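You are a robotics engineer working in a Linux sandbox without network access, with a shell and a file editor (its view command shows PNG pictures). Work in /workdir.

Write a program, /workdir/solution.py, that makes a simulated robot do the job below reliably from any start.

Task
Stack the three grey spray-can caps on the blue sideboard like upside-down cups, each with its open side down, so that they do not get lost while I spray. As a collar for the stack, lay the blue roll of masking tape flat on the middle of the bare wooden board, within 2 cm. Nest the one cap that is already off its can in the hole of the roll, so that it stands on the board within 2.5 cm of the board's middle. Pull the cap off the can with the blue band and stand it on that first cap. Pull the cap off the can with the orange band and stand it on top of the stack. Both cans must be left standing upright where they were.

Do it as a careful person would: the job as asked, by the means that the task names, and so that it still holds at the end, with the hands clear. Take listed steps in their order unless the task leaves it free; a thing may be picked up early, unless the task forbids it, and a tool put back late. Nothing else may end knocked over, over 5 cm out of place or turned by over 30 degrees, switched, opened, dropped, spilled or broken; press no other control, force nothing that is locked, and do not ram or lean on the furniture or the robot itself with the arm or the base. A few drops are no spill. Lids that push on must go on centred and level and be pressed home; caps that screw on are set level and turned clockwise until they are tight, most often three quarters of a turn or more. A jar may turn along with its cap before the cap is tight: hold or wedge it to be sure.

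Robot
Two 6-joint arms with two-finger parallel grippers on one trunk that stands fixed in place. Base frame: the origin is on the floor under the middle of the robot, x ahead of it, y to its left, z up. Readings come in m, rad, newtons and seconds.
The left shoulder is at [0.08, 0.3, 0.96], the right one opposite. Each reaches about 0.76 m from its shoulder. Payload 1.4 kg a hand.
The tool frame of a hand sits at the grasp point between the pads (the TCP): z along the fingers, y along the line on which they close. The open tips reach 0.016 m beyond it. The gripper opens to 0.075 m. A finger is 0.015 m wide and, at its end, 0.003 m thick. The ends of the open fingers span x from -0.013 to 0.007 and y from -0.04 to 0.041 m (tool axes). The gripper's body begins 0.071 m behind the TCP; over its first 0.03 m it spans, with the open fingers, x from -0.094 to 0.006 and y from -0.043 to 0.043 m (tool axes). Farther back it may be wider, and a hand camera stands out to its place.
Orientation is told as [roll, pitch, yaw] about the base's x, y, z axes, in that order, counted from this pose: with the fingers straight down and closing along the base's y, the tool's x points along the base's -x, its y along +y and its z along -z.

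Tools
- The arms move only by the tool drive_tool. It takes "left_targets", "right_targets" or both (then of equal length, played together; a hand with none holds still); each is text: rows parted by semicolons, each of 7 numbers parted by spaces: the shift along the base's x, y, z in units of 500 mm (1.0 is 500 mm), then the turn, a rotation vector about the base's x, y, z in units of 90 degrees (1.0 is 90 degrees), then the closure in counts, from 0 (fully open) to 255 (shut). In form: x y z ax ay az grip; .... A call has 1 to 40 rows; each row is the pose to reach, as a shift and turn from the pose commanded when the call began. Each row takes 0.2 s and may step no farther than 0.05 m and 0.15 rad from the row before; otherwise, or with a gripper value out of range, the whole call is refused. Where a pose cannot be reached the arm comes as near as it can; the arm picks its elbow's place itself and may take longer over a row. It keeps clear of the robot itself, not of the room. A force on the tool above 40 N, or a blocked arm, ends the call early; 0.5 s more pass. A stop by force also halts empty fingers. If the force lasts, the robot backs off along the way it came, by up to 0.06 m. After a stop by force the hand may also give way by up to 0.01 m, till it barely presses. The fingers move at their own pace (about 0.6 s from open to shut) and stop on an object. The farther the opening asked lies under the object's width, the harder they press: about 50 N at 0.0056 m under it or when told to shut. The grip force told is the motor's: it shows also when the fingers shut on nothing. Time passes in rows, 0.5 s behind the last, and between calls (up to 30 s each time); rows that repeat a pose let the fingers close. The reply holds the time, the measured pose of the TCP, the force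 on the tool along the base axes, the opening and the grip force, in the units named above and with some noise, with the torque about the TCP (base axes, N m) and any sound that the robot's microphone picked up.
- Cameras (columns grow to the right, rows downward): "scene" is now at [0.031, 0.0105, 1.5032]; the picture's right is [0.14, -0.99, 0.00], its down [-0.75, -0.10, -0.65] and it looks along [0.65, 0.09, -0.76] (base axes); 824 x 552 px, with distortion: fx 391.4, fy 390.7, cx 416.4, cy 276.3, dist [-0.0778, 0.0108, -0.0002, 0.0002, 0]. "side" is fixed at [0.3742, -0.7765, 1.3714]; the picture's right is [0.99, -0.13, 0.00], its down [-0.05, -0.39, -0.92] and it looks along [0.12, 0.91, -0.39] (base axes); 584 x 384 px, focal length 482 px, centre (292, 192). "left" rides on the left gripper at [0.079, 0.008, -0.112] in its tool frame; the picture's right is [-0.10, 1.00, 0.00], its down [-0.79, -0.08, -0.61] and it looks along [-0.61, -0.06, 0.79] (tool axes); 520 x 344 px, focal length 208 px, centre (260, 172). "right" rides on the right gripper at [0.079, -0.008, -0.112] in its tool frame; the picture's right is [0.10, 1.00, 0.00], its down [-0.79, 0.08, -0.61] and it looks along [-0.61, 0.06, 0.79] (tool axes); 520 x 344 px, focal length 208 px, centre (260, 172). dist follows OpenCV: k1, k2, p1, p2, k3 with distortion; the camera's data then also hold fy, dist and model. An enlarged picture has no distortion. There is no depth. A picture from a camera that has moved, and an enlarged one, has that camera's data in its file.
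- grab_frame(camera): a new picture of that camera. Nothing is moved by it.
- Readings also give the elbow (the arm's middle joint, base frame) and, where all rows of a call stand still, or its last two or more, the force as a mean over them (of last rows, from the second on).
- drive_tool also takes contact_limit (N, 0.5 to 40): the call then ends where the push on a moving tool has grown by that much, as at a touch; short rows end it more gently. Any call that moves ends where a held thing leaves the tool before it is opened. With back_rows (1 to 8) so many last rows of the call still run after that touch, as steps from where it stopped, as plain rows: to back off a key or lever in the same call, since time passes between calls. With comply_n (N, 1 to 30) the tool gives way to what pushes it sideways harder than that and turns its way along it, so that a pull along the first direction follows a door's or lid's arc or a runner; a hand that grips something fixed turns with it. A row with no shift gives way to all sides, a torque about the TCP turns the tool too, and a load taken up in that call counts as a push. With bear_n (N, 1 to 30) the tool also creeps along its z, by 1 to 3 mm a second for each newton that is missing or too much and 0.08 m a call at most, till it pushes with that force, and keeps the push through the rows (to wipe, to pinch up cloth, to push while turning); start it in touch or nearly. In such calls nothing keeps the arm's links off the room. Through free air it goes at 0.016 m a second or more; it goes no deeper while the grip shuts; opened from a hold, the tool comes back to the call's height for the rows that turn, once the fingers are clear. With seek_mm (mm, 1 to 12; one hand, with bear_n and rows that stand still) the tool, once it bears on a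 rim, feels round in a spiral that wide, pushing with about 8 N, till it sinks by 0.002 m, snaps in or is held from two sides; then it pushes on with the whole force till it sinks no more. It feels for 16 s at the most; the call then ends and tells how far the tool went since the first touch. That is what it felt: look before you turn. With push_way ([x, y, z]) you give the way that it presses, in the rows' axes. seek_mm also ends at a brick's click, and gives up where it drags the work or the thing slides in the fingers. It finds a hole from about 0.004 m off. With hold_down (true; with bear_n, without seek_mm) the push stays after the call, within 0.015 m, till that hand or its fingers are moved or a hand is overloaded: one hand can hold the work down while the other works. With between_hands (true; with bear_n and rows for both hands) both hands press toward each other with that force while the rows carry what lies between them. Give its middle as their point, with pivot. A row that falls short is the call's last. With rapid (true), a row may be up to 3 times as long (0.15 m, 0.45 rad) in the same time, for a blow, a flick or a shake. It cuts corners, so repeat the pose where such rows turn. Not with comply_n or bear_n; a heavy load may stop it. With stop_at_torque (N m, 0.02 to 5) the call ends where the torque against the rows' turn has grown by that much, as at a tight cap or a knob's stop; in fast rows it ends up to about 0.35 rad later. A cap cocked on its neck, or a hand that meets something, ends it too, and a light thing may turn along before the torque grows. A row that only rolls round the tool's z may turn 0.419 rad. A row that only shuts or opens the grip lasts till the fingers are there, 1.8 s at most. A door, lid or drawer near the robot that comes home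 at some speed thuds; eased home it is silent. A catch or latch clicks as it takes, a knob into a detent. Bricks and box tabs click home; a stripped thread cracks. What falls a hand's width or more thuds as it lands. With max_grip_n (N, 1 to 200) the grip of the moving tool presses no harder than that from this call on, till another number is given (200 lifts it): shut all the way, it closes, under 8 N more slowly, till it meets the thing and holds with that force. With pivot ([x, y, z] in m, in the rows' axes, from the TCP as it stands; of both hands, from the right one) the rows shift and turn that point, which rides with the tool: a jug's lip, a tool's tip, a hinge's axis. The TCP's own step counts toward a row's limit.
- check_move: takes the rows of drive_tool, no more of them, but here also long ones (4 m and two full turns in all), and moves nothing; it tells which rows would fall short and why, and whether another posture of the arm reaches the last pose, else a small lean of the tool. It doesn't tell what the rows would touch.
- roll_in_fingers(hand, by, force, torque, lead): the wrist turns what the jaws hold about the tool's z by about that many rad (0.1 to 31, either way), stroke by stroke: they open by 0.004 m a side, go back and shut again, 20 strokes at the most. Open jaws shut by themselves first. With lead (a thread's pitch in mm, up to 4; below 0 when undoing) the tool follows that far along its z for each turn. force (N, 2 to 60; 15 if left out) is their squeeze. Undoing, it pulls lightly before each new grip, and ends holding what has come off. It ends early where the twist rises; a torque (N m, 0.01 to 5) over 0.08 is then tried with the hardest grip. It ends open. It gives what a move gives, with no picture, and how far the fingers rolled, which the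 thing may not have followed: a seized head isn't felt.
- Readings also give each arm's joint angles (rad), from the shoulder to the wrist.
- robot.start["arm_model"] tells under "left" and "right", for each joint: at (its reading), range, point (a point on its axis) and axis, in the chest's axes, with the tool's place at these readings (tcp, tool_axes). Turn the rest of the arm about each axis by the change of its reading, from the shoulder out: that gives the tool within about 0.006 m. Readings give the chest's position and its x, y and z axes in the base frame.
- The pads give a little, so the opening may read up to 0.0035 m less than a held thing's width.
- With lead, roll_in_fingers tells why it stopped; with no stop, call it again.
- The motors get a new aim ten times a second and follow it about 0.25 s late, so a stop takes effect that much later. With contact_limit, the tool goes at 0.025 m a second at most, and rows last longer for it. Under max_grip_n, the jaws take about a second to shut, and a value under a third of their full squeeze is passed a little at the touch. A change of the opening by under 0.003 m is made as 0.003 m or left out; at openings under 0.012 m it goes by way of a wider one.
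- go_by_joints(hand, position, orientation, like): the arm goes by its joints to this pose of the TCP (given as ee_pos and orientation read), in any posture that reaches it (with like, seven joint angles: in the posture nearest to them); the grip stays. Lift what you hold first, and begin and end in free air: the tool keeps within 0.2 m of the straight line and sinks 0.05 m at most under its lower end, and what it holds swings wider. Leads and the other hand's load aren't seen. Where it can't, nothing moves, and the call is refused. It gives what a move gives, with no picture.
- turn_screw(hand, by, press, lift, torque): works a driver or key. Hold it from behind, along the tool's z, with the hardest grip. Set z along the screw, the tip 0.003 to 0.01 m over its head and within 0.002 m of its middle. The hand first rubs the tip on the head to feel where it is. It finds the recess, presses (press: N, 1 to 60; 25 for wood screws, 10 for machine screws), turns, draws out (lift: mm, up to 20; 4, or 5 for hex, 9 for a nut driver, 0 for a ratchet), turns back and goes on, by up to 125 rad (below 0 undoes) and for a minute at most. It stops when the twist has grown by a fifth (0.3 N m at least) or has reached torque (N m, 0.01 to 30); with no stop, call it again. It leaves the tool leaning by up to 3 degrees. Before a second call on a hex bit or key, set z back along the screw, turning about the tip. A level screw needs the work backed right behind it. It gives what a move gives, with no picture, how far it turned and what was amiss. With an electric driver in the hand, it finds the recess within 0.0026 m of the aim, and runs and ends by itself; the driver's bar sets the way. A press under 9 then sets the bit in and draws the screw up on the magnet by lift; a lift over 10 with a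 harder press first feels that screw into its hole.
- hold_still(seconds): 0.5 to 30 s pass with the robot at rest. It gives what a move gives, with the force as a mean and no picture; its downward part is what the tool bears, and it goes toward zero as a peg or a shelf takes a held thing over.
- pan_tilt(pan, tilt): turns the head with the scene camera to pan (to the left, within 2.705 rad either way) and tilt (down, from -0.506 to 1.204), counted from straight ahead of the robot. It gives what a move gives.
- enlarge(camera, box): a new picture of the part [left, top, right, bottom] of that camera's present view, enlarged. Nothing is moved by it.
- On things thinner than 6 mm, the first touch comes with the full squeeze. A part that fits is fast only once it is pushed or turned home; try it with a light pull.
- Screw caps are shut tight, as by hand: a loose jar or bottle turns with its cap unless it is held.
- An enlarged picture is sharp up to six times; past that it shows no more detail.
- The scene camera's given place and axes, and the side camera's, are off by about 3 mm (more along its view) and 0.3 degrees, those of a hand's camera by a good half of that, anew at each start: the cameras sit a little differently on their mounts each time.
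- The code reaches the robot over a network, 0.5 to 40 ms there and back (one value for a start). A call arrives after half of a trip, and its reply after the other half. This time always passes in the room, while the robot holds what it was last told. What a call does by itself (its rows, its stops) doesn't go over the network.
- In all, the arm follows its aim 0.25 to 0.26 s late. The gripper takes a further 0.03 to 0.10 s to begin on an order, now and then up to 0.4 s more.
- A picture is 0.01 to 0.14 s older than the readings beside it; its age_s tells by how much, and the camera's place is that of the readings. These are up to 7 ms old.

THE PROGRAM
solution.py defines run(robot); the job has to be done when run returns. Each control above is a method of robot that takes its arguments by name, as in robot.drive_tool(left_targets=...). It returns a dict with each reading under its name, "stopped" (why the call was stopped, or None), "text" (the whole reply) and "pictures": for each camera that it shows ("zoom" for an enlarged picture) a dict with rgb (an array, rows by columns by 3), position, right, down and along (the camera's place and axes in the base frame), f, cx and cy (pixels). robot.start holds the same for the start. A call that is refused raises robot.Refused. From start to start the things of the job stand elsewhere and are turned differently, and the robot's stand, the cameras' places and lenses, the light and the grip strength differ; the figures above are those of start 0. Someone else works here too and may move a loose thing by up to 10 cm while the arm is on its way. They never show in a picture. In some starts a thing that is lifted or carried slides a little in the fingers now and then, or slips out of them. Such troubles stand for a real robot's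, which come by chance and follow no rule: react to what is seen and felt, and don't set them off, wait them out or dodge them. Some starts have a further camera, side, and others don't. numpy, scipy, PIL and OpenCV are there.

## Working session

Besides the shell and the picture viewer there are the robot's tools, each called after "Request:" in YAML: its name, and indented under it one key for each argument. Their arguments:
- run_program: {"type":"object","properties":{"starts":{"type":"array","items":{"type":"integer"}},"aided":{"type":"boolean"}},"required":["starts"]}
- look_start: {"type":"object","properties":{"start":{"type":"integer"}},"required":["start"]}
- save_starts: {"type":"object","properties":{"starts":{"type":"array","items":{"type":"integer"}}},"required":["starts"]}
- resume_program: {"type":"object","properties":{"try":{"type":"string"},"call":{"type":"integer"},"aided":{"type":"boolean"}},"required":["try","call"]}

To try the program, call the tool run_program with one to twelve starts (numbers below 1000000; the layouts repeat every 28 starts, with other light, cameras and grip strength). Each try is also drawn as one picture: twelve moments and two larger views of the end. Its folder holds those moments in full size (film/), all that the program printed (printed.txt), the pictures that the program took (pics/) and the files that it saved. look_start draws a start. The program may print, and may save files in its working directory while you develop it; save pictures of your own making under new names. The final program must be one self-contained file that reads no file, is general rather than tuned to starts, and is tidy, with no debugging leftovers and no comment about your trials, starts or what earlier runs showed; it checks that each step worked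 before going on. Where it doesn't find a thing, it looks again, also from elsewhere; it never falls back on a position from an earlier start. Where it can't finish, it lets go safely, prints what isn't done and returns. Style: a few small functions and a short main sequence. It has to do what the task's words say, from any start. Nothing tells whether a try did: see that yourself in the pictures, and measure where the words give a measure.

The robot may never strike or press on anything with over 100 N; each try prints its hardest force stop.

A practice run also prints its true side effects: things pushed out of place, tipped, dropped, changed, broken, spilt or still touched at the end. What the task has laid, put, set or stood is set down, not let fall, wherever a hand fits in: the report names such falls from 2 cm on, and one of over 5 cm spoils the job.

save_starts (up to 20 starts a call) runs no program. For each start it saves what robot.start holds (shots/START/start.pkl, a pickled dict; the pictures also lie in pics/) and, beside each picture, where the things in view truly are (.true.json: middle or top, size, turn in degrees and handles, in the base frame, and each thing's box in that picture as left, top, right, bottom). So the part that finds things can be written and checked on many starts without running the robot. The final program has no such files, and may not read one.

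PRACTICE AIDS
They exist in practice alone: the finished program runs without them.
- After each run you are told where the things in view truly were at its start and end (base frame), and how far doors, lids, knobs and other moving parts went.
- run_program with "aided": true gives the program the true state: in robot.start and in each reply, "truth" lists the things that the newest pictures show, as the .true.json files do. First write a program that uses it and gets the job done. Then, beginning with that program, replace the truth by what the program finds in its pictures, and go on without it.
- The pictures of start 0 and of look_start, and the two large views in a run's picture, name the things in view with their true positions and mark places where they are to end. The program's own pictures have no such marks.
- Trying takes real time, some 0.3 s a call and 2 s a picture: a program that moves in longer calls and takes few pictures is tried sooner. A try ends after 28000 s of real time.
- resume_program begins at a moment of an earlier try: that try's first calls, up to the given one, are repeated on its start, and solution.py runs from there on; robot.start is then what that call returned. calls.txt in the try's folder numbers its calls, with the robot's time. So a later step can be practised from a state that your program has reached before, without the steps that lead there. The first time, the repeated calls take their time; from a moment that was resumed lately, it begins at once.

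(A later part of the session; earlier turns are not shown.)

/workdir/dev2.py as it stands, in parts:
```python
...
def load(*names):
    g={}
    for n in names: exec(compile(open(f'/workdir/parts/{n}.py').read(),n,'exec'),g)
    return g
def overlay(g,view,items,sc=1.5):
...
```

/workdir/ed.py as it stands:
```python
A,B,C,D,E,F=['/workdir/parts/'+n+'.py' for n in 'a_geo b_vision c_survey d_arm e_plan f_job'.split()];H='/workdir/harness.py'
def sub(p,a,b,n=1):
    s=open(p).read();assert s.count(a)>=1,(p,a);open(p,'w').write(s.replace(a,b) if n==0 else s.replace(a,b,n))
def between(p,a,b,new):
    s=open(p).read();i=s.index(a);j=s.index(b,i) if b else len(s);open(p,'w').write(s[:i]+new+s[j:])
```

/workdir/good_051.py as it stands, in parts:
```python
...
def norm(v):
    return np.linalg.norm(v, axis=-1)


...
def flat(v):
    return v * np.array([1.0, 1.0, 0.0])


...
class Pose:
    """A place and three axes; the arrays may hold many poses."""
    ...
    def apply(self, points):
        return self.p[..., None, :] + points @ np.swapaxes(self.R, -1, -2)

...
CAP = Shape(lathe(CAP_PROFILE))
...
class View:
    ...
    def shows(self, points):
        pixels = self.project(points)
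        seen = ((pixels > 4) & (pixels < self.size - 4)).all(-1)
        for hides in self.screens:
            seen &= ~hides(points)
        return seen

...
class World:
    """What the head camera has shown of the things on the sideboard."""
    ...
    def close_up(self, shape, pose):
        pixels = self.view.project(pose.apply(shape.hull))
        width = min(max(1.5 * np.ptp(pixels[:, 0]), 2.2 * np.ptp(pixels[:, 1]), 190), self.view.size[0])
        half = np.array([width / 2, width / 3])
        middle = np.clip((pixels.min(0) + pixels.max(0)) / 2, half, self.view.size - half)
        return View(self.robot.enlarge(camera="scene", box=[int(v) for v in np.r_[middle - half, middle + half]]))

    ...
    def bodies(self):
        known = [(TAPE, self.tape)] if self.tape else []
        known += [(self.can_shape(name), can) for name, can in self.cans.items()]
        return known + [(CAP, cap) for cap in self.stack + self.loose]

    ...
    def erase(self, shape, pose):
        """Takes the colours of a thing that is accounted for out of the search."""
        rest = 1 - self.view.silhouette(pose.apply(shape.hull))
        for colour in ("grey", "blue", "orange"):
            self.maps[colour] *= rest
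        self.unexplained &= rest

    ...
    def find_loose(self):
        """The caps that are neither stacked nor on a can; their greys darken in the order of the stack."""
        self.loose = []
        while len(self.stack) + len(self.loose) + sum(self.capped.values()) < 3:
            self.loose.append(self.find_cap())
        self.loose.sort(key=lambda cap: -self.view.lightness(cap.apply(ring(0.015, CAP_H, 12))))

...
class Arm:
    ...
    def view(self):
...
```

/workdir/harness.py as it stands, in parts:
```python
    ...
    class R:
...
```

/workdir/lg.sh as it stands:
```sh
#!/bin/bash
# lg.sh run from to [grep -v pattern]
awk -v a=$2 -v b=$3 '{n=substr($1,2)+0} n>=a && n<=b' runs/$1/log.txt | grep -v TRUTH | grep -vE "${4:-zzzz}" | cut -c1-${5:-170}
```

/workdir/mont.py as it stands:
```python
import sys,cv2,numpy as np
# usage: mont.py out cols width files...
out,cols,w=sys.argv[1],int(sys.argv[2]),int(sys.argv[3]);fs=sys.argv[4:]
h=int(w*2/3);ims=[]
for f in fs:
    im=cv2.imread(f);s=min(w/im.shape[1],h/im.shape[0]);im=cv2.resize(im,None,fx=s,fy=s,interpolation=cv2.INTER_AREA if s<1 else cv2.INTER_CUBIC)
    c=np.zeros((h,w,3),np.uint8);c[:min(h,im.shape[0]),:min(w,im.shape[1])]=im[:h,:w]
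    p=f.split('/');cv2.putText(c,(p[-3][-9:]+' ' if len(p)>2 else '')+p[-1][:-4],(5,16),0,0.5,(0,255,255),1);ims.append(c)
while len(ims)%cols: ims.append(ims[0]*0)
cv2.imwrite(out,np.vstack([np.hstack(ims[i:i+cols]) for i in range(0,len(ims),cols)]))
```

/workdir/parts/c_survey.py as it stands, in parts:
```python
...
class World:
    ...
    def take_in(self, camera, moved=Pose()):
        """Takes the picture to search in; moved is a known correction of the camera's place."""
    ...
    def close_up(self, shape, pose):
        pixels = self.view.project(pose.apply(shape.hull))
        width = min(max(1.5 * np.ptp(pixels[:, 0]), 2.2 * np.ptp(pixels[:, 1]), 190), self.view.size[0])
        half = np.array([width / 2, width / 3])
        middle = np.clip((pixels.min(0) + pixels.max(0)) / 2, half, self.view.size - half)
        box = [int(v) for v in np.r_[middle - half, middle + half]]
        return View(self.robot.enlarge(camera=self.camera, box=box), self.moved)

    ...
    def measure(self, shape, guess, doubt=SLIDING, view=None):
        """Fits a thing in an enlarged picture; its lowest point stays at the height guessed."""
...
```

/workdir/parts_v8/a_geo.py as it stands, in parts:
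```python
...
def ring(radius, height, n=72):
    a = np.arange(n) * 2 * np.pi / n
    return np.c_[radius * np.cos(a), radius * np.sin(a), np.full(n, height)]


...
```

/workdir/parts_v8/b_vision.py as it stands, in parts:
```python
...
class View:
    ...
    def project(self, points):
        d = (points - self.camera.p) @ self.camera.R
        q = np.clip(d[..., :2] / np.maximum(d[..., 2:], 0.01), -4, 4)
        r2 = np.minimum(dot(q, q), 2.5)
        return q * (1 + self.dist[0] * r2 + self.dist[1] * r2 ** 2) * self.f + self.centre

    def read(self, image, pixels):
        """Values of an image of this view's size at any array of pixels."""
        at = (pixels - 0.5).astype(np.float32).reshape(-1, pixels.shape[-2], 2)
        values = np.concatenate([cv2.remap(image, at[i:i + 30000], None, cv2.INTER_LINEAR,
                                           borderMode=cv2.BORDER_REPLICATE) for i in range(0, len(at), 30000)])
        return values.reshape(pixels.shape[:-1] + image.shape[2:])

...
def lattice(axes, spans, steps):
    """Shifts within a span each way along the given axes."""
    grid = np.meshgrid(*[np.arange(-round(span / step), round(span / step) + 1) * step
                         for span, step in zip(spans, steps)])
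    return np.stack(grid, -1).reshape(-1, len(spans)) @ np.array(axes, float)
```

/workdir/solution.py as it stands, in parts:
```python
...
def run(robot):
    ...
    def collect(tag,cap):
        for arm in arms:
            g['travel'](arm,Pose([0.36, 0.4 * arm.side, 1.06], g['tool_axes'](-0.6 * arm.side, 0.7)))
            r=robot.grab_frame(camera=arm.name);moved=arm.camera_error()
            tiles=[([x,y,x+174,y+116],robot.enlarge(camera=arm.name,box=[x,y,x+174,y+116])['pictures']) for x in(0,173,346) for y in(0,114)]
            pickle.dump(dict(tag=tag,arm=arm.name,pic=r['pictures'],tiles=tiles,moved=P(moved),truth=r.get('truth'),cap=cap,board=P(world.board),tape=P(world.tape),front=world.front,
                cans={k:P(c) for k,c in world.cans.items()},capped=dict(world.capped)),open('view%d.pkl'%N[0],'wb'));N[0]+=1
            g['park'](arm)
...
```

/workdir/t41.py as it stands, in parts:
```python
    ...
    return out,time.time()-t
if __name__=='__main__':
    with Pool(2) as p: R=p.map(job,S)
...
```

```bash
cd /workdir && cp good_051.py solution.py && cat dev2.py && cat > t40.py <<'EOF'
"""offline test of the hands' search"""
import json,cv2,numpy as np,sys,glob,pickle,time
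from dev2 import *
from multiprocessing import Pool
cv2.setNumThreads(1)
g=load('a_geo','b_vision','c_survey','d_arm','e_plan','f_job');globals().update(g)
np.set_printoptions(precision=3,suppress=True,linewidth=200)
class Fake:
    def __init__(s,d):
        s.d=d;p,=d['pic'].values();s.p=p
        big=cv2.resize(np.asarray(p['rgb']),None,fx=3,fy=3,interpolation=cv2.INTER_CUBIC)
        for box,z in d['tiles']:
            z,=z.values();k=3*p['f']/z['f']
            M=np.array([[k,0,3*p['cx']-k*z['cx']+0.5*k-0.5],[0,k,3*p['cy']-k*z['cy']+0.5*k-0.5]])
            cv2.warpAffine(np.asarray(z['rgb']),M,big.shape[1::-1],dst=big,flags=cv2.INTER_CUBIC,borderMode=cv2.BORDER_TRANSPARENT)
        s.big=big
    def grab_frame(s,**k):return {'pictures':s.d['pic']}
    def enlarge(s,camera,box):
        assert box[0]>=0 and box[1]>=0 and box[2]<=520 and box[3]<=344,box
        w=max(box[2]-box[0],(box[3]-box[1])*520/344);k=520/w;c=(np.array(box[:2])+box[2:])/2
        cx,cy=260+k*(s.p['cx']-c[0]),172+k*(s.p['cy']-c[1])
        M=np.array([[k/3,0,cx-k*s.p['cx']+k/6-0.5],[0,k/3,cy-k*s.p['cy']+k/6-0.5]])
        return {'pictures':{'zoom':dict(s.p,f=s.p['f']*k,cx=cx,cy=cy,rgb=cv2.warpAffine(s.big,M,(520,344),flags=cv2.INTER_CUBIC))}}
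def world_of(f):
    d=pickle.load(open(f,'rb'));w=World(Fake(d))
    w.board,w.tape,w.front=Pose(*d['board']),Pose(*d['tape']),d['front'];w.cans={k:Pose(*c) for k,c in d['cans'].items()};w.capped=d['capped']
    w.take_in(d['arm'],Pose(*d['moved']))
    for shape,pose in w.bodies():w.erase(shape,pose)
    return d,w
def job(f):
    d,w=world_of(f);t=time.process_time();log=[]
    m0=w.measure_cap
    def mc(guess):
        r=m0(guess);log.append('%s%.2f@%s'%('*' if norm(flat(r[0].p-d['cap']))<0.035 else '',r[1],r[0].p[:2].round(2)));return r
    w.measure_cap=mc
    w.find_loose()
    vis=w.view.shows(Pose(d['cap']).apply(CAP.hull)).mean()
    res=[(int(norm(flat(c.p-d['cap']))*1e3),CAPS.index(s)) for c,s in w.loose.items()]
    return f[9:],d['tag'],d['arm'],'vis %.2f'%vis,res,'%.1fs'%(time.process_time()-t),*log
if __name__=='__main__':
    with Pool(2) as p: R=p.map(job,sorted(glob.glob('runs/064_*/view*.pkl')),1)
    for r in R:print(*r)
    print('found',sum(bool(r[4]) and r[4][0][0]<25 for r in R),'false',sum(bool(r[4]) and r[4][0][0]>=25 for r in R),'of',len(R),'pairs',sum(any(bool(r[4]) and r[4][0][0]<25 for r in R[i:i+2]) for i in range(0,len(R),2)))
EOF
python3 - <<'EOF'
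import sys; sys.path.insert(0,'/workdir')
from ed import *
sub(C,"""width = min(max(1.5 * np.ptp(pixels[:, 0]), 2.2 * np.ptp(pixels[:, 1]), 190), self.view.size[0])
        half = np.array([width / 2, width / 3])""","""width = max(1.5 * np.ptp(pixels[:, 0]), 2.2 * np.ptp(pixels[:, 1]), 190)
        half = np.minimum([width / 2, width / 3], self.view.size / 2)""")
EOF
time python3 t40.py
```

```text
import pickle,sys,time
import numpy as np
np.set_printoptions(precision=4,suppress=True,linewidth=200)
def load(*names):
    g={}
    for n in names: exec(compile(open(f'/workdir/parts/{n}.py').read(),n,'exec'),g)
    return g
def overlay(g,view,items,sc=1.5):
    import cv2
    im=cv2.resize(view.rgb[:,:,::-1].copy(),None,fx=sc,fy=sc,interpolation=cv2.INTER_CUBIC)
    for shape,pose,col in items:
        pts,n=g['outline'](view,shape,pose,5)
        if not len(pts): continue
        for u in view.project(pose.apply(pts)): cv2.circle(im,(int((u[0]*sc-.5)*16),int((u[1]*sc-.5)*16)),14,col,-1,cv2.LINE_AA,4)
    return im
start1/view0.pkl plain left vis 1.00 [] 13.8s 0.17@[0.43 0.38] *0.48@[ 0.45 -0.13] 0.18@[ 0.75 -0.36] 0.13@[0.79 0.01]
start1/view1.pkl plain right vis 0.40 [(343, 0)] 14.8s 0.33@[ 0.58 -0.5 ] 0.38@[0.72 0.48] 0.37@[0.67 0.39] 0.60@[0.57 0.19]
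start1/view2.pkl plain left vis 1.00 [] 16.1s 0.15@[0.79 0.04] 0.15@[ 0.77 -0.36] 0.18@[0.43 0.38] 0.22@[ 0.79 -0.  ]
start1/view3.pkl plain right vis 0.40 [] 14.6s 0.33@[ 0.58 -0.5 ] 0.22@[ 0.54 -0.5 ] 0.00@[ 0.5  -0.52] 0.32@[0.71 0.48]
start10/view0.pkl hidden left vis 1.00 [(10, 0)] 5.7s *0.83@[0.52 0.24]
start10/view1.pkl hidden right vis 0.82 [(23, 0)] 4.7s *0.68@[0.52 0.21]
start10/view2.pkl plain left vis 1.00 [(10, 0)] 0.2s *0.95@[0.52 0.23]
start10/view3.pkl plain right vis 0.84 [(17, 2)] 14.3s *0.52@[0.51 0.2 ] 0.34@[0.49 0.15] *0.59@[0.52 0.25]
start12/view0.pkl plain left vis 0.95 [] 16.9s 0.08@[0.66 0.52] 0.12@[ 0.77 -0.33] 0.00@[0.43 0.54] 0.07@[0.6  0.52]
start12/view1.pkl plain right vis 1.00 [(18, 0)] 0.3s *0.92@[ 0.45 -0.22]
start12/view2.pkl plain left vis 0.95 [] 12.6s 0.00@[0.39 0.55] 0.08@[0.64 0.52] 0.15@[ 0.77 -0.34] 0.00@[0.34 0.55]
start12/view3.pkl plain right vis 1.00 [(19, 0)] 0.3s *0.88@[ 0.45 -0.22]
start15/view0.pkl plain left vis 0.97 [(10, 0)] 0.3s *0.91@[ 0.45 -0.06]
start15/view1.pkl plain right vis 1.00 [] 16.8s 0.37@[ 0.56 -0.5 ] 0.35@[ 0.56 -0.5 ] 0.00@[ 0.49 -0.51] 0.23@[ 0.61 -0.5 ]
start15/view2.pkl plain left vis 0.97 [(10, 0)] 0.3s *0.89@[ 0.45 -0.06]
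start15/view3.pkl plain right vis 1.00 [] 17.4s 0.38@[ 0.56 -0.5 ] 0.21@[ 0.53 -0.5 ] 0.25@[ 0.61 -0.49] 0.00@[ 0.47 -0.52]
start19/view0.pkl plain left vis 1.00 [(8, 0)] 0.2s *0.98@[ 0.46 -0.02]
start19/view1.pkl plain right vis 0.16 [] 19.9s 0.29@[ 0.57 -0.41] 0.26@[ 0.62 -0.4 ] 0.31@[ 0.32 -0.17] 0.00@[0.56 0.26]
start19/view2.pkl plain left vis 1.00 [(9, 0)] 0.2s *0.97@[ 0.45 -0.02]
start19/view3.pkl plain right vis 0.16 [] 21.3s 0.30@[ 0.56 -0.4 ] 0.28@[ 0.62 -0.4 ] 0.29@[ 0.33 -0.17] 0.00@[0.57 0.27]
start2/view0.pkl hidden left vis 1.00 [(30, 0)] 4.6s *0.57@[ 0.5 -0.2]
start2/view1.pkl hidden right vis 1.00 [(7, 0)] 0.2s *0.90@[ 0.51 -0.23]
start2/view2.pkl plain left vis 1.00 [(30, 0)] 5.3s *0.56@[ 0.5 -0.2]
start2/view3.pkl plain right vis 1.00 [(7, 0)] 0.2s *0.90@[ 0.5  -0.23]
start21/view0.pkl hidden left vis 1.00 [(16, 0)] 0.2s *1.00@[ 0.53 -0.12]
start21/view1.pkl hidden right vis 1.00 [] 17.3s 0.44@[ 0.51 -0.51] 0.35@[ 0.55 -0.49] *0.51@[ 0.51 -0.12] 0.00@[ 0.43 -0.52]
start21/view2.pkl plain left vis 1.00 [(17, 0)] 0.2s *1.00@[ 0.53 -0.12]
start21/view3.pkl plain right vis 1.00 [] 16.4s 0.46@[ 0.51 -0.49] 0.28@[ 0.55 -0.49] *0.52@[ 0.51 -0.12] 0.00@[ 0.46 -0.52]
start22/view0.pkl hidden left vis 1.00 [] 16.5s 0.11@[ 0.32 -0.13] 0.11@[ 0.27 -0.48] 0.16@[ 0.27 -0.52]
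start22/view1.pkl hidden right vis 0.77 [] 20.5s 0.46@[0.58 0.22] 0.23@[ 0.75 -0.39] 0.30@[0.7  0.55] 0.24@[0.81 0.42]
start22/view2.pkl plain left vis 1.00 [] 12.1s 0.19@[0.4  0.38] 0.00@[0.36 0.42] 0.42@[0.42 0.32] 0.00@[0.33 0.45]
start22/view3.pkl plain right vis 0.77 [] 18.6s 0.12@[ 0.79 -0.39] 0.46@[0.58 0.22] 0.33@[0.7  0.55] 0.09@[0.74 0.54]
start25/view0.pkl hidden left vis 1.00 [] 19.3s 0.49@[ 0.61 -0.21] *0.47@[ 0.63 -0.25] 0.46@[ 0.57 -0.15] *0.38@[ 0.63 -0.25]
start25/view1.pkl hidden right vis 1.00 [] 17.0s *0.52@[ 0.63 -0.25] *0.52@[ 0.63 -0.25] 0.28@[ 0.69 -0.2 ] 0.00@[0.57 0.36]
start25/view2.pkl plain left vis 1.00 [] 17.8s 0.50@[ 0.61 -0.21] *0.50@[ 0.63 -0.25] 0.43@[ 0.57 -0.15] *0.53@[ 0.63 -0.25]
start25/view3.pkl plain right vis 1.00 [] 15.6s *0.52@[ 0.63 -0.24] *0.51@[ 0.62 -0.25] 0.31@[ 0.69 -0.21] 0.00@[ 0.3  -0.33]
start3/view0.pkl hidden left vis 1.00 [] 22.3s 0.30@[ 0.26 -0.11] 0.15@[ 0.3  -0.55] 0.14@[ 0.29 -0.49] 0.34@[ 0.27 -0.17]
start3/view1.pkl hidden right vis 1.00 [(9, 0)] 0.2s *0.93@[0.55 0.17]
start3/view2.pkl plain left vis 1.00 [] 21.9s 0.16@[ 0.3  -0.53] 0.16@[ 0.29 -0.46] 0.35@[ 0.27 -0.17] 0.16@[ 0.29 -0.41]
start3/view3.pkl plain right vis 1.00 [(12, 0)] 0.2s *0.91@[0.55 0.17]
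start6/view0.pkl plain left vis 0.92 [] 20.0s 0.16@[ 0.77 -0.13] 0.03@[ 0.75 -0.52] 0.18@[ 0.78 -0.13] 0.00@[ 0.75 -0.47]
start6/view1.pkl plain right vis 1.00 [] 23.7s *0.47@[ 0.45 -0.12] *0.45@[ 0.45 -0.11] 0.32@[ 0.58 -0.51] 0.22@[ 0.53 -0.51]
start6/view2.pkl hidden left vis 0.51 [] 16.8s 0.00@[ 0.6 -0.2] 0.22@[ 0.78 -0.13] 0.10@[ 0.76 -0.52] 0.03@[ 0.71 -0.48]
start6/view3.pkl hidden right vis 1.00 [] 22.2s 0.40@[ 0.58 -0.51] *0.45@[ 0.61 -0.25] 0.18@[ 0.53 -0.51] 0.20@[ 0.65 -0.22]
start8/view0.pkl hidden left vis 1.00 [(11, 0)] 0.3s *0.98@[0.49 0.26]
start8/view1.pkl hidden right vis 1.00 [] 18.4s 0.37@[ 0.57 -0.52] 0.00@[ 0.51 -0.52] 0.53@[0.5  0.21] 0.23@[ 0.62 -0.52]
start8/view2.pkl plain left vis 1.00 [(12, 0)] 0.2s *0.92@[0.49 0.26]
start8/view3.pkl plain right vis 1.00 [] 17.6s 0.39@[ 0.57 -0.52] 0.37@[ 0.57 -0.52] 0.00@[ 0.51 -0.53] 0.52@[0.49 0.21]
found 18 false 3 of 48 pairs 16
real	4m48.824s
user	9m5.513s
sys	0m2.053s
```

```bash
cd /workdir && cat > t41.py <<'EOF'
from t40 import *
def job(f):
    d,w=world_of(f);out=[]
    guess=Pose(d['cap']);vis=w.view.shows(guess.apply(CAP.hull)).mean()
    try:v=w.close_up(CAP,guess)
    except AssertionError as e: return f,e
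    for doubt in (SLIDING,UNTURNED,FREE):
        c,m=w.measure(CAP,guess,doubt,view=v);out.append('%.2f %2d'%(m,norm(flat(c.p-guess.p))*1e3))
    # registered on the cans
    errs=[]
    for name,can in w.cans.items():
        v2=w.close_up(CAN,can);s,m=fit(v2,CAN,can,UNTURNED,lattice(np.eye(3),[0.03,0.03,0.02],[0.003,0.003,0.004]));errs.append((name[0],((s.p-can.p)*1e3).round().astype(int).tolist(),round(float(m),2)))
    px=w.view.project(c.apply(np.vstack([ring(0.015,CAP_H,12)])))
    cols={k:round(float(w.view.read(w.maps[k],px).mean()),2) for k in('grey','vivid','top')}
    cv2.imwrite('/tmp/h/%s.jpg'%f[9:-4].replace('/','_'),overlay(g,v,[(CAP,guess,(0,0,255)),(CAP,c,(0,255,0))],1))
    return f[9:],d['arm'],'vis %.2f'%vis,*out,errs,cols
if __name__=='__main__':
    import os;os.makedirs('/tmp/h',exist_ok=True)
    with Pool(2) as p: R=p.map(job,sorted(glob.glob('runs/064_*/view*.pkl')),1)
    for r in R:print(*r,sep=' | ')
EOF
time python3 t41.py; python3 mont.py /tmp/m.png 6 300 $(ls /tmp/h/*view[01].jpg)
```

```text
start1/view0.pkl | left | vis 1.00 | 0.60 20 | 0.98 20 | 0.96 22 | [('o', [-10, -11, -10], 0.53), ('b', [-6, -14, -13], 0.65)] | {'grey': 0.35, 'vivid': 0.0, 'top': 0.17}
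start1/view1.pkl | right | vis 0.40 | 0.77 16 | 0.95 18 | 0.95 21 | [('o', [-1, 5, -9], 0.83), ('b', [-1, 16, -22], 0.52)] | {'grey': 0.32, 'vivid': 0.0, 'top': 0.05}
start1/view2.pkl | left | vis 1.00 | 0.60 22 | 0.98 21 | 0.98 24 | [('o', [-11, -12, -10], 0.52), ('b', [-7, -14, -13], 0.66)] | {'grey': 0.27, 'vivid': 0.0, 'top': 0.23}
start1/view3.pkl | right | vis 0.40 | 0.79 17 | 0.96 18 | 0.96 21 | [('o', [-1, 5, -10], 0.86), ('b', [-6, 8, -20], 0.56)] | {'grey': 0.33, 'vivid': 0.0, 'top': 0.04}
start10/view0.pkl | left | vis 1.00 | 0.89 10 | 0.98 11 | 0.98 12 | [('o', [-4, 0, -4], 0.5), ('b', [2, -9, -5], 0.58)] | {'grey': 0.99, 'vivid': 0.0, 'top': 0.03}
start10/view1.pkl | right | vis 0.82 | 0.70 23 | 0.99 27 | 0.99 27 | [('o', [3, 8, -6], 0.81), ('b', [1, 16, -11], 0.82)] | {'grey': 0.97, 'vivid': 0.0, 'top': 0.02}
start10/view2.pkl | left | vis 1.00 | 0.90 10 | 1.00 10 | 1.00 11 | [('o', [-4, 2, -3], 0.52), ('b', [2, -9, -5], 0.57)] | {'grey': 0.99, 'vivid': 0.0, 'top': 0.03}
start10/view3.pkl | right | vis 0.84 | 0.59 17 | 0.99 29 | 0.99 29 | [('o', [-1, 4, -6], 0.77), ('b', [-2, 17, -11], 0.79)] | {'grey': 0.97, 'vivid': 0.0, 'top': 0.02}
start12/view0.pkl | left | vis 0.95 | 0.61 31 | 0.89 29 | 0.92 30 | [('o', [-9, -14, -16], 0.58), ('b', [0, -18, -16], 0.62)] | {'grey': 0.41, 'vivid': 0.0, 'top': 0.31}
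start12/view1.pkl | right | vis 1.00 | 0.96 18 | 0.96 18 | 0.96 20 | [('o', [-1, -7, -6], 0.75), ('b', [0, -1, -14], 0.57)] | {'grey': 0.9, 'vivid': 0.0, 'top': 0.07}
start12/view2.pkl | left | vis 0.95 | 0.58 31 | 0.90 29 | 0.90 30 | [('o', [-8, -17, -17], 0.56), ('b', [-6, -10, -16], 0.62)] | {'grey': 0.35, 'vivid': 0.0, 'top': 0.37}
start12/view3.pkl | right | vis 1.00 | 0.89 19 | 0.93 19 | 0.93 20 | [('o', [-1, -7, -6], 0.75), ('b', [-1, -1, -15], 0.55)] | {'grey': 0.86, 'vivid': 0.0, 'top': 0.08}
start15/view0.pkl | left | vis 0.97 | 0.92 10 | 0.91 10 | 0.98 11 | [('o', [-8, -11, -2], 0.48), ('b', [3, -4, 0], 0.44)] | {'grey': 0.95, 'vivid': 0.0, 'top': 0.06}
start15/view1.pkl | right | vis 1.00 | 0.55 25 | 0.98 30 | 0.98 32 | [('o', [0, 7, -22], 0.96), ('b', [-7, -1, -24], 0.57)] | {'grey': 0.33, 'vivid': 0.0, 'top': 0.07}
start15/view2.pkl | left | vis 0.97 | 0.89  9 | 0.89 10 | 0.98 11 | [('o', [6, -33, -7], 0.59), ('b', [2, -2, -3], 0.47)] | {'grey': 0.95, 'vivid': 0.0, 'top': 0.05}
start15/view3.pkl | right | vis 1.00 | 0.58 26 | 0.99 31 | 0.99 32 | [('o', [0, 9, -23], 0.95), ('b', [-8, 1, -24], 0.58)] | {'grey': 0.37, 'vivid': 0.0, 'top': 0.07}
start19/view0.pkl | left | vis 1.00 | 0.97  8 | 0.99  9 | 0.99  9 | [('o', [0, -12, -5], 0.73), ('b', [6, -6, -6], 0.85)] | {'grey': 0.99, 'vivid': 0.0, 'top': 0.03}
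start19/view1.pkl | right | vis 0.16 | 0.00  0 | 0.00  0 | 0.00  0 | [('o', [-9, 0, -10], 0.79), ('b', [1, 13, -25], 0.41)] | {'grey': 0.0, 'vivid': 0.0, 'top': 0.0}
start19/view2.pkl | left | vis 1.00 | 0.96  9 | 0.98  9 | 0.98 10 | [('o', [-4, -8, -8], 0.72), ('b', [5, -9, -6], 0.84)] | {'grey': 0.99, 'vivid': 0.0, 'top': 0.03}
start19/view3.pkl | right | vis 0.16 | 0.00  0 | 0.00  0 | 0.00  0 | [('o', [-9, -1, -9], 0.8), ('b', [1, 13, -25], 0.42)] | {'grey': 0.0, 'vivid': 0.0, 'top': 0.0}
start2/view0.pkl | left | vis 1.00 | 0.61 30 | 0.99 32 | 0.99 33 | [('o', [-2, 5, -11], 0.84), ('b', [0, 5, -5], 0.84)] | {'grey': 0.89, 'vivid': 0.0, 'top': 0.07}
start2/view1.pkl | right | vis 1.00 | 0.90  7 | 0.93  7 | 0.94  8 | [('o', [0, 8, -6], 0.79), ('b', [-5, 10, -14], 0.58)] | {'grey': 0.88, 'vivid': 0.0, 'top': 0.08}
start2/view2.pkl | left | vis 1.00 | 0.62 10 | 0.99 32 | 0.99 33 | [('o', [-1, -2, -9], 0.8), ('b', [0, 5, -5], 0.83)] | {'grey': 0.86, 'vivid': 0.0, 'top': 0.09}
start2/view3.pkl | right | vis 1.00 | 0.92  7 | 0.95  8 | 0.95  8 | [('o', [0, 8, -7], 0.77), ('b', [-6, 7, -13], 0.61)] | {'grey': 0.87, 'vivid': 0.0, 'top': 0.08}
start21/view0.pkl | left | vis 1.00 | 1.00 16 | 1.00 16 | 1.00 16 | [('o', [-3, -20, -3], 0.75), ('b', [6, -18, -3], 0.8)] | {'grey': 0.96, 'vivid': 0.0, 'top': 0.05}
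start21/view1.pkl | right | vis 1.00 | 0.52 32 | 0.94 37 | 0.95 40 | [('o', [-10, 3, -15], 0.57), ('b', [-14, 4, -26], 0.55)] | {'grey': 0.88, 'vivid': 0.0, 'top': 0.07}
start21/view2.pkl | left | vis 1.00 | 1.00 17 | 1.00 17 | 1.00 16 | [('o', [-2, -20, -3], 0.75), ('b', [7, -18, -3], 0.81)] | {'grey': 0.96, 'vivid': 0.0, 'top': 0.05}
start21/view3.pkl | right | vis 1.00 | 0.55 33 | 0.53 33 | 0.52 37 | [('o', [-12, 3, -15], 0.56), ('b', [-16, 4, -26], 0.56)] | {'grey': 0.85, 'vivid': 0.0, 'top': 0.06}
start22/view0.pkl | left | vis 1.00 | 0.98 12 | 0.98 12 | 0.99 13 | [('o', [-6, -13, 6], 0.54), ('b', [1, -13, 1], 0.57)] | {'grey': 0.02, 'vivid': 0.0, 'top': 0.96}
start22/view1.pkl | right | vis 0.77 | 0.84 15 | 0.74 16 | 0.85 17 | [('o', [-5, 0, -3], 0.76), ('b', [-2, 11, -6], 0.7)] | {'grey': 0.07, 'vivid': 0.0, 'top': 0.79}
start22/view2.pkl | left | vis 1.00 | 0.94 12 | 0.98 12 | 1.00 12 | [('o', [-5, -13, 6], 0.53), ('b', [1, -13, 2], 0.57)] | {'grey': 0.02, 'vivid': 0.0, 'top': 0.96}
start22/view3.pkl | right | vis 0.77 | 0.66 16 | 0.80 17 | 0.89 18 | [('o', [-2, 5, -3], 0.74), ('b', [-3, 12, -7], 0.68)] | {'grey': 0.07, 'vivid': 0.0, 'top': 0.78}
start25/view0.pkl | left | vis 1.00 | 0.49 27 | 0.55 30 | 0.53 32 | [('o', [-3, -6, -18], 0.84), ('b', [-2, 4, -8], 0.74)] | {'grey': 0.33, 'vivid': 0.0, 'top': 0.46}
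start25/view1.pkl | right | vis 1.00 | 0.53 13 | 0.96 15 | 0.97 15 | [('o', [9, 26, -15], 0.72), ('b', [-4, 29, -9], 0.74)] | {'grey': 0.94, 'vivid': 0.0, 'top': 0.06}
start25/view2.pkl | left | vis 1.00 | 0.49  5 | 0.50  5 | 0.51  5 | [('o', [0, -5, -18], 0.83), ('b', [3, 0, -13], 0.73)] | {'grey': 0.09, 'vivid': 0.0, 'top': 0.74}
start25/view3.pkl | right | vis 1.00 | 0.52  9 | 0.95 15 | 0.95 15 | [('o', [9, 25, -15], 0.76), ('b', [-5, 23, -12], 0.64)] | {'grey': 0.95, 'vivid': 0.0, 'top': 0.06}
start3/view0.pkl | left | vis 1.00 | 0.96 19 | 0.96 19 | 0.99 19 | [('o', [-5, -21, 10], 0.49), ('b', [2, -18, 4], 0.44)] | {'grey': 0.02, 'vivid': 0.0, 'top': 0.96}
start3/view1.pkl | right | vis 1.00 | 0.91  9 | 0.94  9 | 0.96 10 | [('o', [9, 3, -3], 0.8), ('b', [2, 10, -2], 0.8)] | {'grey': 0.98, 'vivid': 0.0, 'top': 0.04}
start3/view2.pkl | left | vis 1.00 | 0.94 19 | 0.94 19 | 0.98 19 | [('o', [-2, -21, 9], 0.48), ('b', [2, -19, 4], 0.47)] | {'grey': 0.03, 'vivid': 0.0, 'top': 0.93}
start3/view3.pkl | right | vis 1.00 | 0.93 12 | 0.94 12 | 0.94 12 | [('o', [6, 3, -4], 0.79), ('b', [1, 11, -2], 0.82)] | {'grey': 0.98, 'vivid': 0.0, 'top': 0.04}
start6/view0.pkl | left | vis 0.92 | 0.35  9 | 0.49 24 | 0.44 21 | [('o', [-4, -14, -21], 0.76), ('b', [-6, -4, -11], 0.73)] | {'grey': 0.0, 'vivid': 0.0, 'top': 0.07}
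start6/view1.pkl | right | vis 1.00 | 0.46 16 | 0.92 25 | 0.95 26 | [('o', [2, -1, -13], 0.81), ('b', [-2, 8, -16], 0.86)] | {'grey': 0.95, 'vivid': 0.0, 'top': 0.05}
start6/view2.pkl | left | vis 0.51 | 0.03 13 | 0.03 31 | 0.02 31 | [('o', [-3, -16, -22], 0.83), ('b', [-6, -4, -11], 0.72)] | {'grey': 0.02, 'vivid': 0.0, 'top': 0.94}
start6/view3.pkl | right | vis 1.00 | 0.44  3 | 0.98  8 | 0.98  9 | [('o', [3, -2, -13], 0.81), ('b', [0, 7, -16], 0.85)] | {'grey': 0.94, 'vivid': 0.0, 'top': 0.06}
start8/view0.pkl | left | vis 1.00 | 0.96 11 | 1.00 11 | 1.00 11 | [('o', [-5, 8, -16], 0.82), ('b', [-3, 2, -7], 0.84)] | {'grey': 0.91, 'vivid': 0.0, 'top': 0.06}
start8/view1.pkl | right | vis 1.00 | 0.40 14 | 0.51 32 | 0.51 33 | [('o', [-8, -8, -6], 0.8), ('b', [3, 0, -11], 0.84)] | {'grey': 0.75, 'vivid': 0.0, 'top': 0.17}
start8/view2.pkl | left | vis 1.00 | 0.89 12 | 0.98 12 | 1.00 12 | [('o', [-6, 9, -16], 0.81), ('b', [-3, 2, -7], 0.86)] | {'grey': 0.93, 'vivid': 0.0, 'top': 0.06}
start8/view3.pkl | right | vis 1.00 | 0.38 10 | 0.42 17 | 0.42 17 | [('o', [-8, -8, -6], 0.79), ('b', [3, 0, -11], 0.83)] | {'grey': 0.47, 'vivid': 0.0, 'top': 0.4}
real	0m32.508s
user	0m58.512s
sys	0m2.071s
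```

View /tmp/m.png

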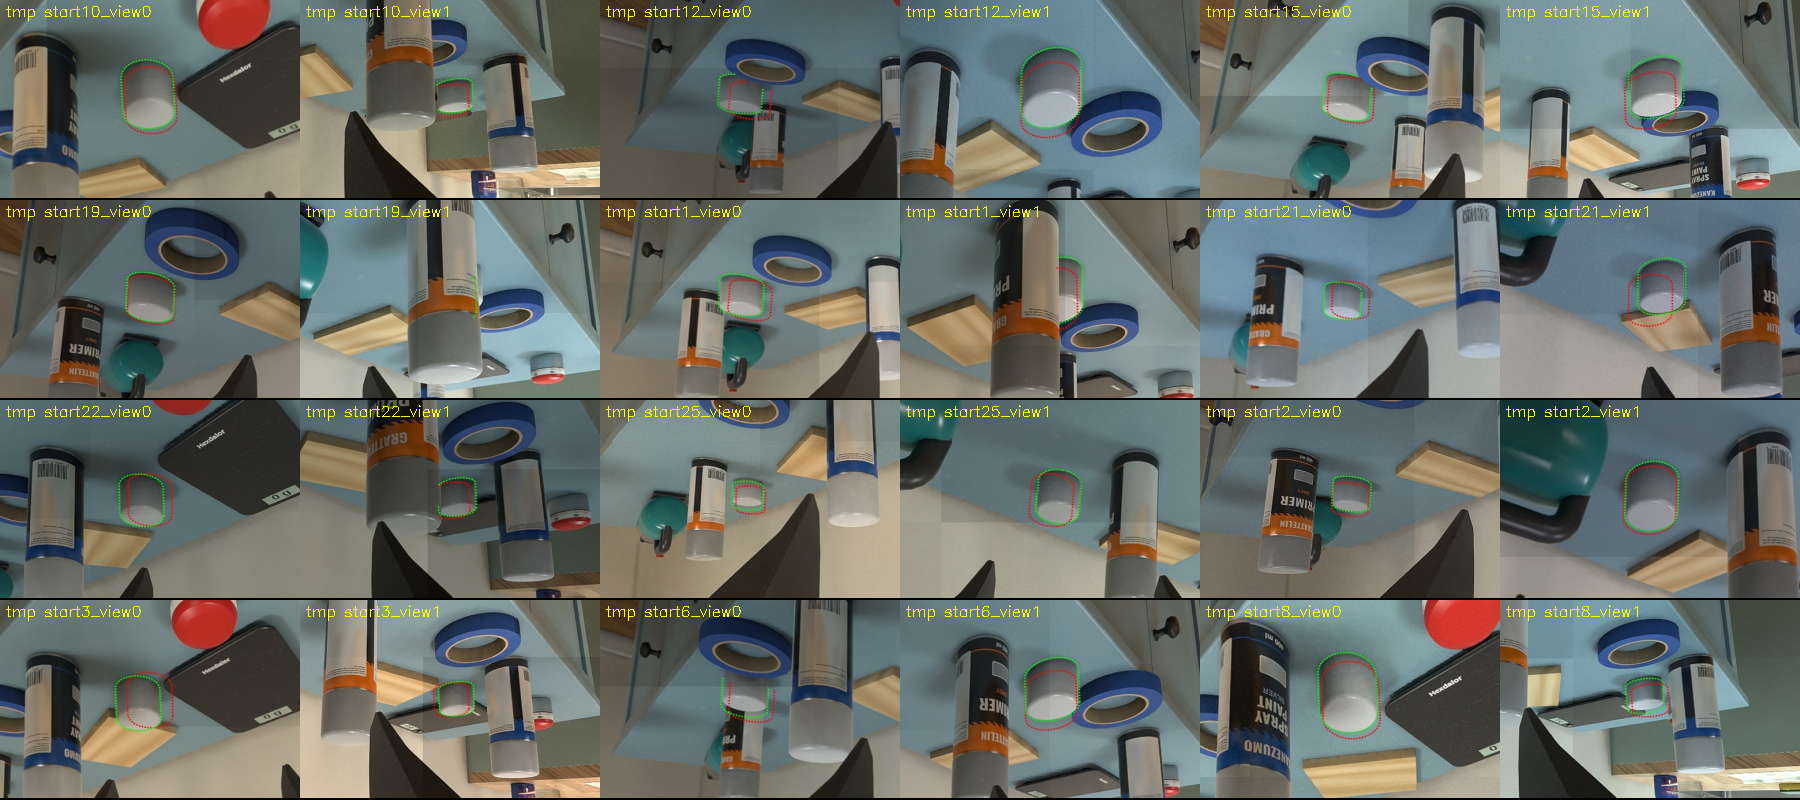

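```bash
cd /workdir && ./lg.sh 063_start6 456 590 ' fit | d [lr] |settle|corr' 230 | head -90; ls runs/063_start6/fits | grep survey | tail -12 | tr '\n' ' '
```

```text
#456 1264s Setback: a cap was not found.
#456 1264s > park left
#456 1264s > park right
#467 1266s LOST [] True
#467 1266s > look_behind_cans
#467 1266s   route l [0.36 0.4  1.06] [-34.  40.] n 14 cost 0.0 0.3 0.3 cpu 1.9
#473 1308s > park left
#473 1308s   route l [0.3  0.42 1.08] [27. 60.] n 14 cost 0.3 0.3 0.0 cpu 1.5
#474 1336s   route r [ 0.36 -0.4   1.06] [34. 40.] n 14 cost 0.0 0.3 0.3 cpu 1.3
#480 1341s > park right
#480 1341s   route r [ 0.3  -0.42  1.08] [-27.  60.] n 13 cost 0.3 0.3 0.0 cpu 1.6
#483 1370s > stack_loose_cap
#483 1370s > make_room right
#483 1370s > move_can blue
#483 1370s > shut_on left
#483 1370s   route l [0.401 0.227 0.93 ] [-54.  82.] n 23 cost 0.0 0.2 0.2 cpu 1.6
#499 1389s     T ('spray ', [0.444, 0.166, 0.889], 0) ('lid', [0.444, 0.166, 0.973], 0)
#499 1389s   grip l (0.058, 200) -> 0.0646 58.6
#499 1389s > carry_can left blue
#500 1390s     T ('spray ', [0.435, 0.167, 0.891], 4) ('lid', [0.441, 0.166, 0.975], 4)
#501 1391s     T ('spray ', [0.443, 0.167, 0.905], 2) ('lid', [0.446, 0.167, 0.989], 2)
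#502 1392s     T ('spray ', [0.446, 0.167, 0.91], 0) ('lid', [0.446, 0.166, 0.993], 0)
#502 1392s   route l [0.505 0.286 0.935] [33. 82.] n 21 cost 0.3 0.4 0.4 cpu 2.4
#503 1402s     T ('spray ', [0.503, 0.296, 0.92], 10) ('lid', [0.51, 0.283, 1.002], 10)
#504 1403s     T ('spray ', [0.511, 0.285, 0.918], 3) ('lid', [0.511, 0.28, 1.001], 3)
#505 1404s     T ('spray ', [0.512, 0.283, 0.915], 1) ('lid', [0.512, 0.281, 0.999], 1)
#506 1405s     T ('spray ', [0.512, 0.282, 0.912], 1) ('lid', [0.512, 0.281, 0.995], 1)
#507 1406s     T ('spray ', [0.512, 0.282, 0.908], 0) ('lid', [0.511, 0.282, 0.992], 0)
#508 1406s     T ('spray ', [0.512, 0.282, 0.906], 0) ('lid', [0.512, 0.281, 0.989], 0)
#509 1407s     T ('spray ', [0.512, 0.281, 0.903], 0) ('lid', [0.512, 0.281, 0.987], 0)
#510 1408s     T ('spray ', [0.512, 0.281, 0.902], 0) ('lid', [0.512, 0.282, 0.986], 0)
#511 1409s     T ('spray ', [0.511, 0.281, 0.899], 1) ('lid', [0.512, 0.282, 0.983], 1)
#512 1409s     T ('spray ', [0.512, 0.281, 0.897], 1) ('lid', [0.513, 0.281, 0.98], 1)
#513 1410s     T ('spray ', [0.513, 0.279, 0.895], 0) ('lid', [0.513, 0.28, 0.979], 0)
#514 1411s     T ('spray ', [0.51, 0.28, 0.891], 1) ('lid', [0.511, 0.28, 0.975], 1)
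#515 1412s     T ('spray ', [0.51, 0.28, 0.89], 1) ('lid', [0.51, 0.281, 0.973], 1)
#516 1412s     T ('spray ', [0.513, 0.279, 0.89], 1) ('lid', [0.513, 0.28, 0.973], 1)
#517 1413s     T ('spray ', [0.514, 0.279, 0.89], 1) ('lid', [0.514, 0.28, 0.973], 1)
#521 1416s     T ('lid', [0.512, 0.28, 0.973], 1)
#522 1417s   down l calls 19 miss [ 1.3 -0.7  0.6] lead [-1.  2. -0.] F [-0.3, 0.4, 1.4]
#522 1417s > let_go left
#523 1419s     T ('spray ', [0.515, 0.278, 0.889], 0) ('lid', [0.515, 0.278, 0.973], 0)
#523 1419s   grip l (0.075,) -> 0.075 0.1
#524 1422s > park left
#524 1422s   route l [0.3  0.42 1.08] [27. 60.] n 16 cost 0.1 0.1 0.0 cpu 1.7
#525 1427s > park right
#533 1428s SURVEY board [0.6921 0.0313] tape [0.6869 0.0304 0.818 ] stack [] loose [(array([0.5639, 0.2116, 0.8   ]), 0, 0)] {'orange': (array([ 0.4938, -0.1994]), True), 'blue': (array([0.5149, 0.2787]), True)}
#533 1428s > stack_loose_cap
#533 1428s > make_room left
#533 1428s > move_can blue
#533 1428s > shut_on left
#533 1428s   route l [0.452 0.239 0.93 ] [32. 82.] n 15 cost 0.0 0.0 0.0 cpu 1.7
#540 1446s   grip l (0.058, 200) -> 0.0647 58.7
#540 1446s > carry_can left blue
#541 1447s     T ('spray ', [0.509, 0.28, 0.891], 3) ('lid', [0.513, 0.279, 0.974], 3)
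#542 1448s     T ('spray ', [0.509, 0.279, 0.896], 3) ('lid', [0.514, 0.277, 0.98], 3)
#543 1449s     T ('spray ', [0.514, 0.277, 0.904], 2) ('lid', [0.517, 0.277, 0.988], 2)
#544 1450s     T ('spray ', [0.517, 0.278, 0.911], 0) ('lid', [0.516, 0.278, 0.995], 0)
#544 1450s Setback: there is no clear way for the left arm.
#544 1450s > stand_can left
#545 1460s     T ('spray ', [0.518, 0.278, 0.913], 1) ('lid', [0.516, 0.278, 0.997], 1)
#546 1461s     T ('spray ', [0.517, 0.278, 0.912], 1) ('lid', [0.516, 0.278, 0.996], 1)
#547 1462s     T ('spray ', [0.518, 0.277, 0.912], 1) ('lid', [0.517, 0.277, 0.995], 1)
#548 1463s     T ('spray ', [0.516, 0.277, 0.907], 0) ('lid', [0.516, 0.278, 0.991], 0)
#549 1464s     T ('spray ', [0.516, 0.278, 0.903], 0) ('lid', [0.516, 0.278, 0.987], 0)
#550 1464s     T ('spray ', [0.516, 0.278, 0.901], 0) ('lid', [0.516, 0.278, 0.985], 0)
#551 1465s     T ('spray ', [0.516, 0.278, 0.898], 0) ('lid', [0.517, 0.278, 0.981], 0)
#552 1466s     T ('spray ', [0.516, 0.277, 0.895], 1) ('lid', [0.517, 0.278, 0.978], 1)
#553 1467s     T ('spray ', [0.517, 0.276, 0.891], 1) ('lid', [0.518, 0.277, 0.975], 1)
#554 1467s     T ('spray ', [0.518, 0.277, 0.89], 1) ('lid', [0.518, 0.278, 0.973], 1)
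#555 1468s     T ('spray ', [0.518, 0.278, 0.89], 1) ('lid', [0.518, 0.279, 0.973], 1)
#556 1469s     T ('spray ', [0.517, 0.278, 0.89], 1) ('lid', [0.517, 0.279, 0.973], 1)
#557 1470s     T ('spray ', [0.517, 0.279, 0.89], 1) ('lid', [0.516, 0.279, 0.973], 1)
#558 1470s     T ('spray ', [0.517, 0.279, 0.89], 0) ('lid', [0.517, 0.279, 0.973], 0)
#559 1471s     T ('spray ', [0.517, 0.278, 0.89], 0)
#562 1473s   down l calls 18 miss [ 0.8 -0.1  0. ] lead [ 2. -4. -0.] F [-1.2, 0.0, 3.6]
#562 1473s > let_go left
#563 1475s     T ('spray ', [0.518, 0.278, 0.889], 0) ('lid', [0.518, 0.278, 0.973], 0)
#563 1475s   grip l (0.075,) -> 0.0746 0.1
#564 1478s > park left
#564 1478s   route l [0.3  0.42 1.08] [27. 60.] n 14 cost 0.0 0.0 0.0 cpu 1.7
#565 1483s > park right
#573 1484s SURVEY board [0.6914 0.0323] tape [0.6863 0.0314 0.818 ] stack [] loose [(array([0.5635, 0.2126, 0.8   ]), 0, 0)] {'orange': (array([ 0.4931, -0.1983]), True), 'blue': (array([0.5179, 0.2792]), True)}
#573 1484s > stack_loose_cap
#573 1484s > make_room left
#573 1484s > move_can blue
#573 1484s > shut_on left
#573 1484s   route l [0.455 0.239 0.93 ] [32. 82.] n 14 cost 0.0 0.0 0.0 cpu 1.9
#582 1503s   grip l (0.058, 200) -> 0.0648 58.4
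#582 1503s > carry_can left blue
035_survey.jpg 043_survey.jpg 083_survey.jpg 533_survey.jpg 573_survey.jpg 611_survey.jpg 649_survey.jpg 701_survey.jpg 736_survey.jpg 785_survey.jpg 822_survey.jpg 863_survey.jpg 
```

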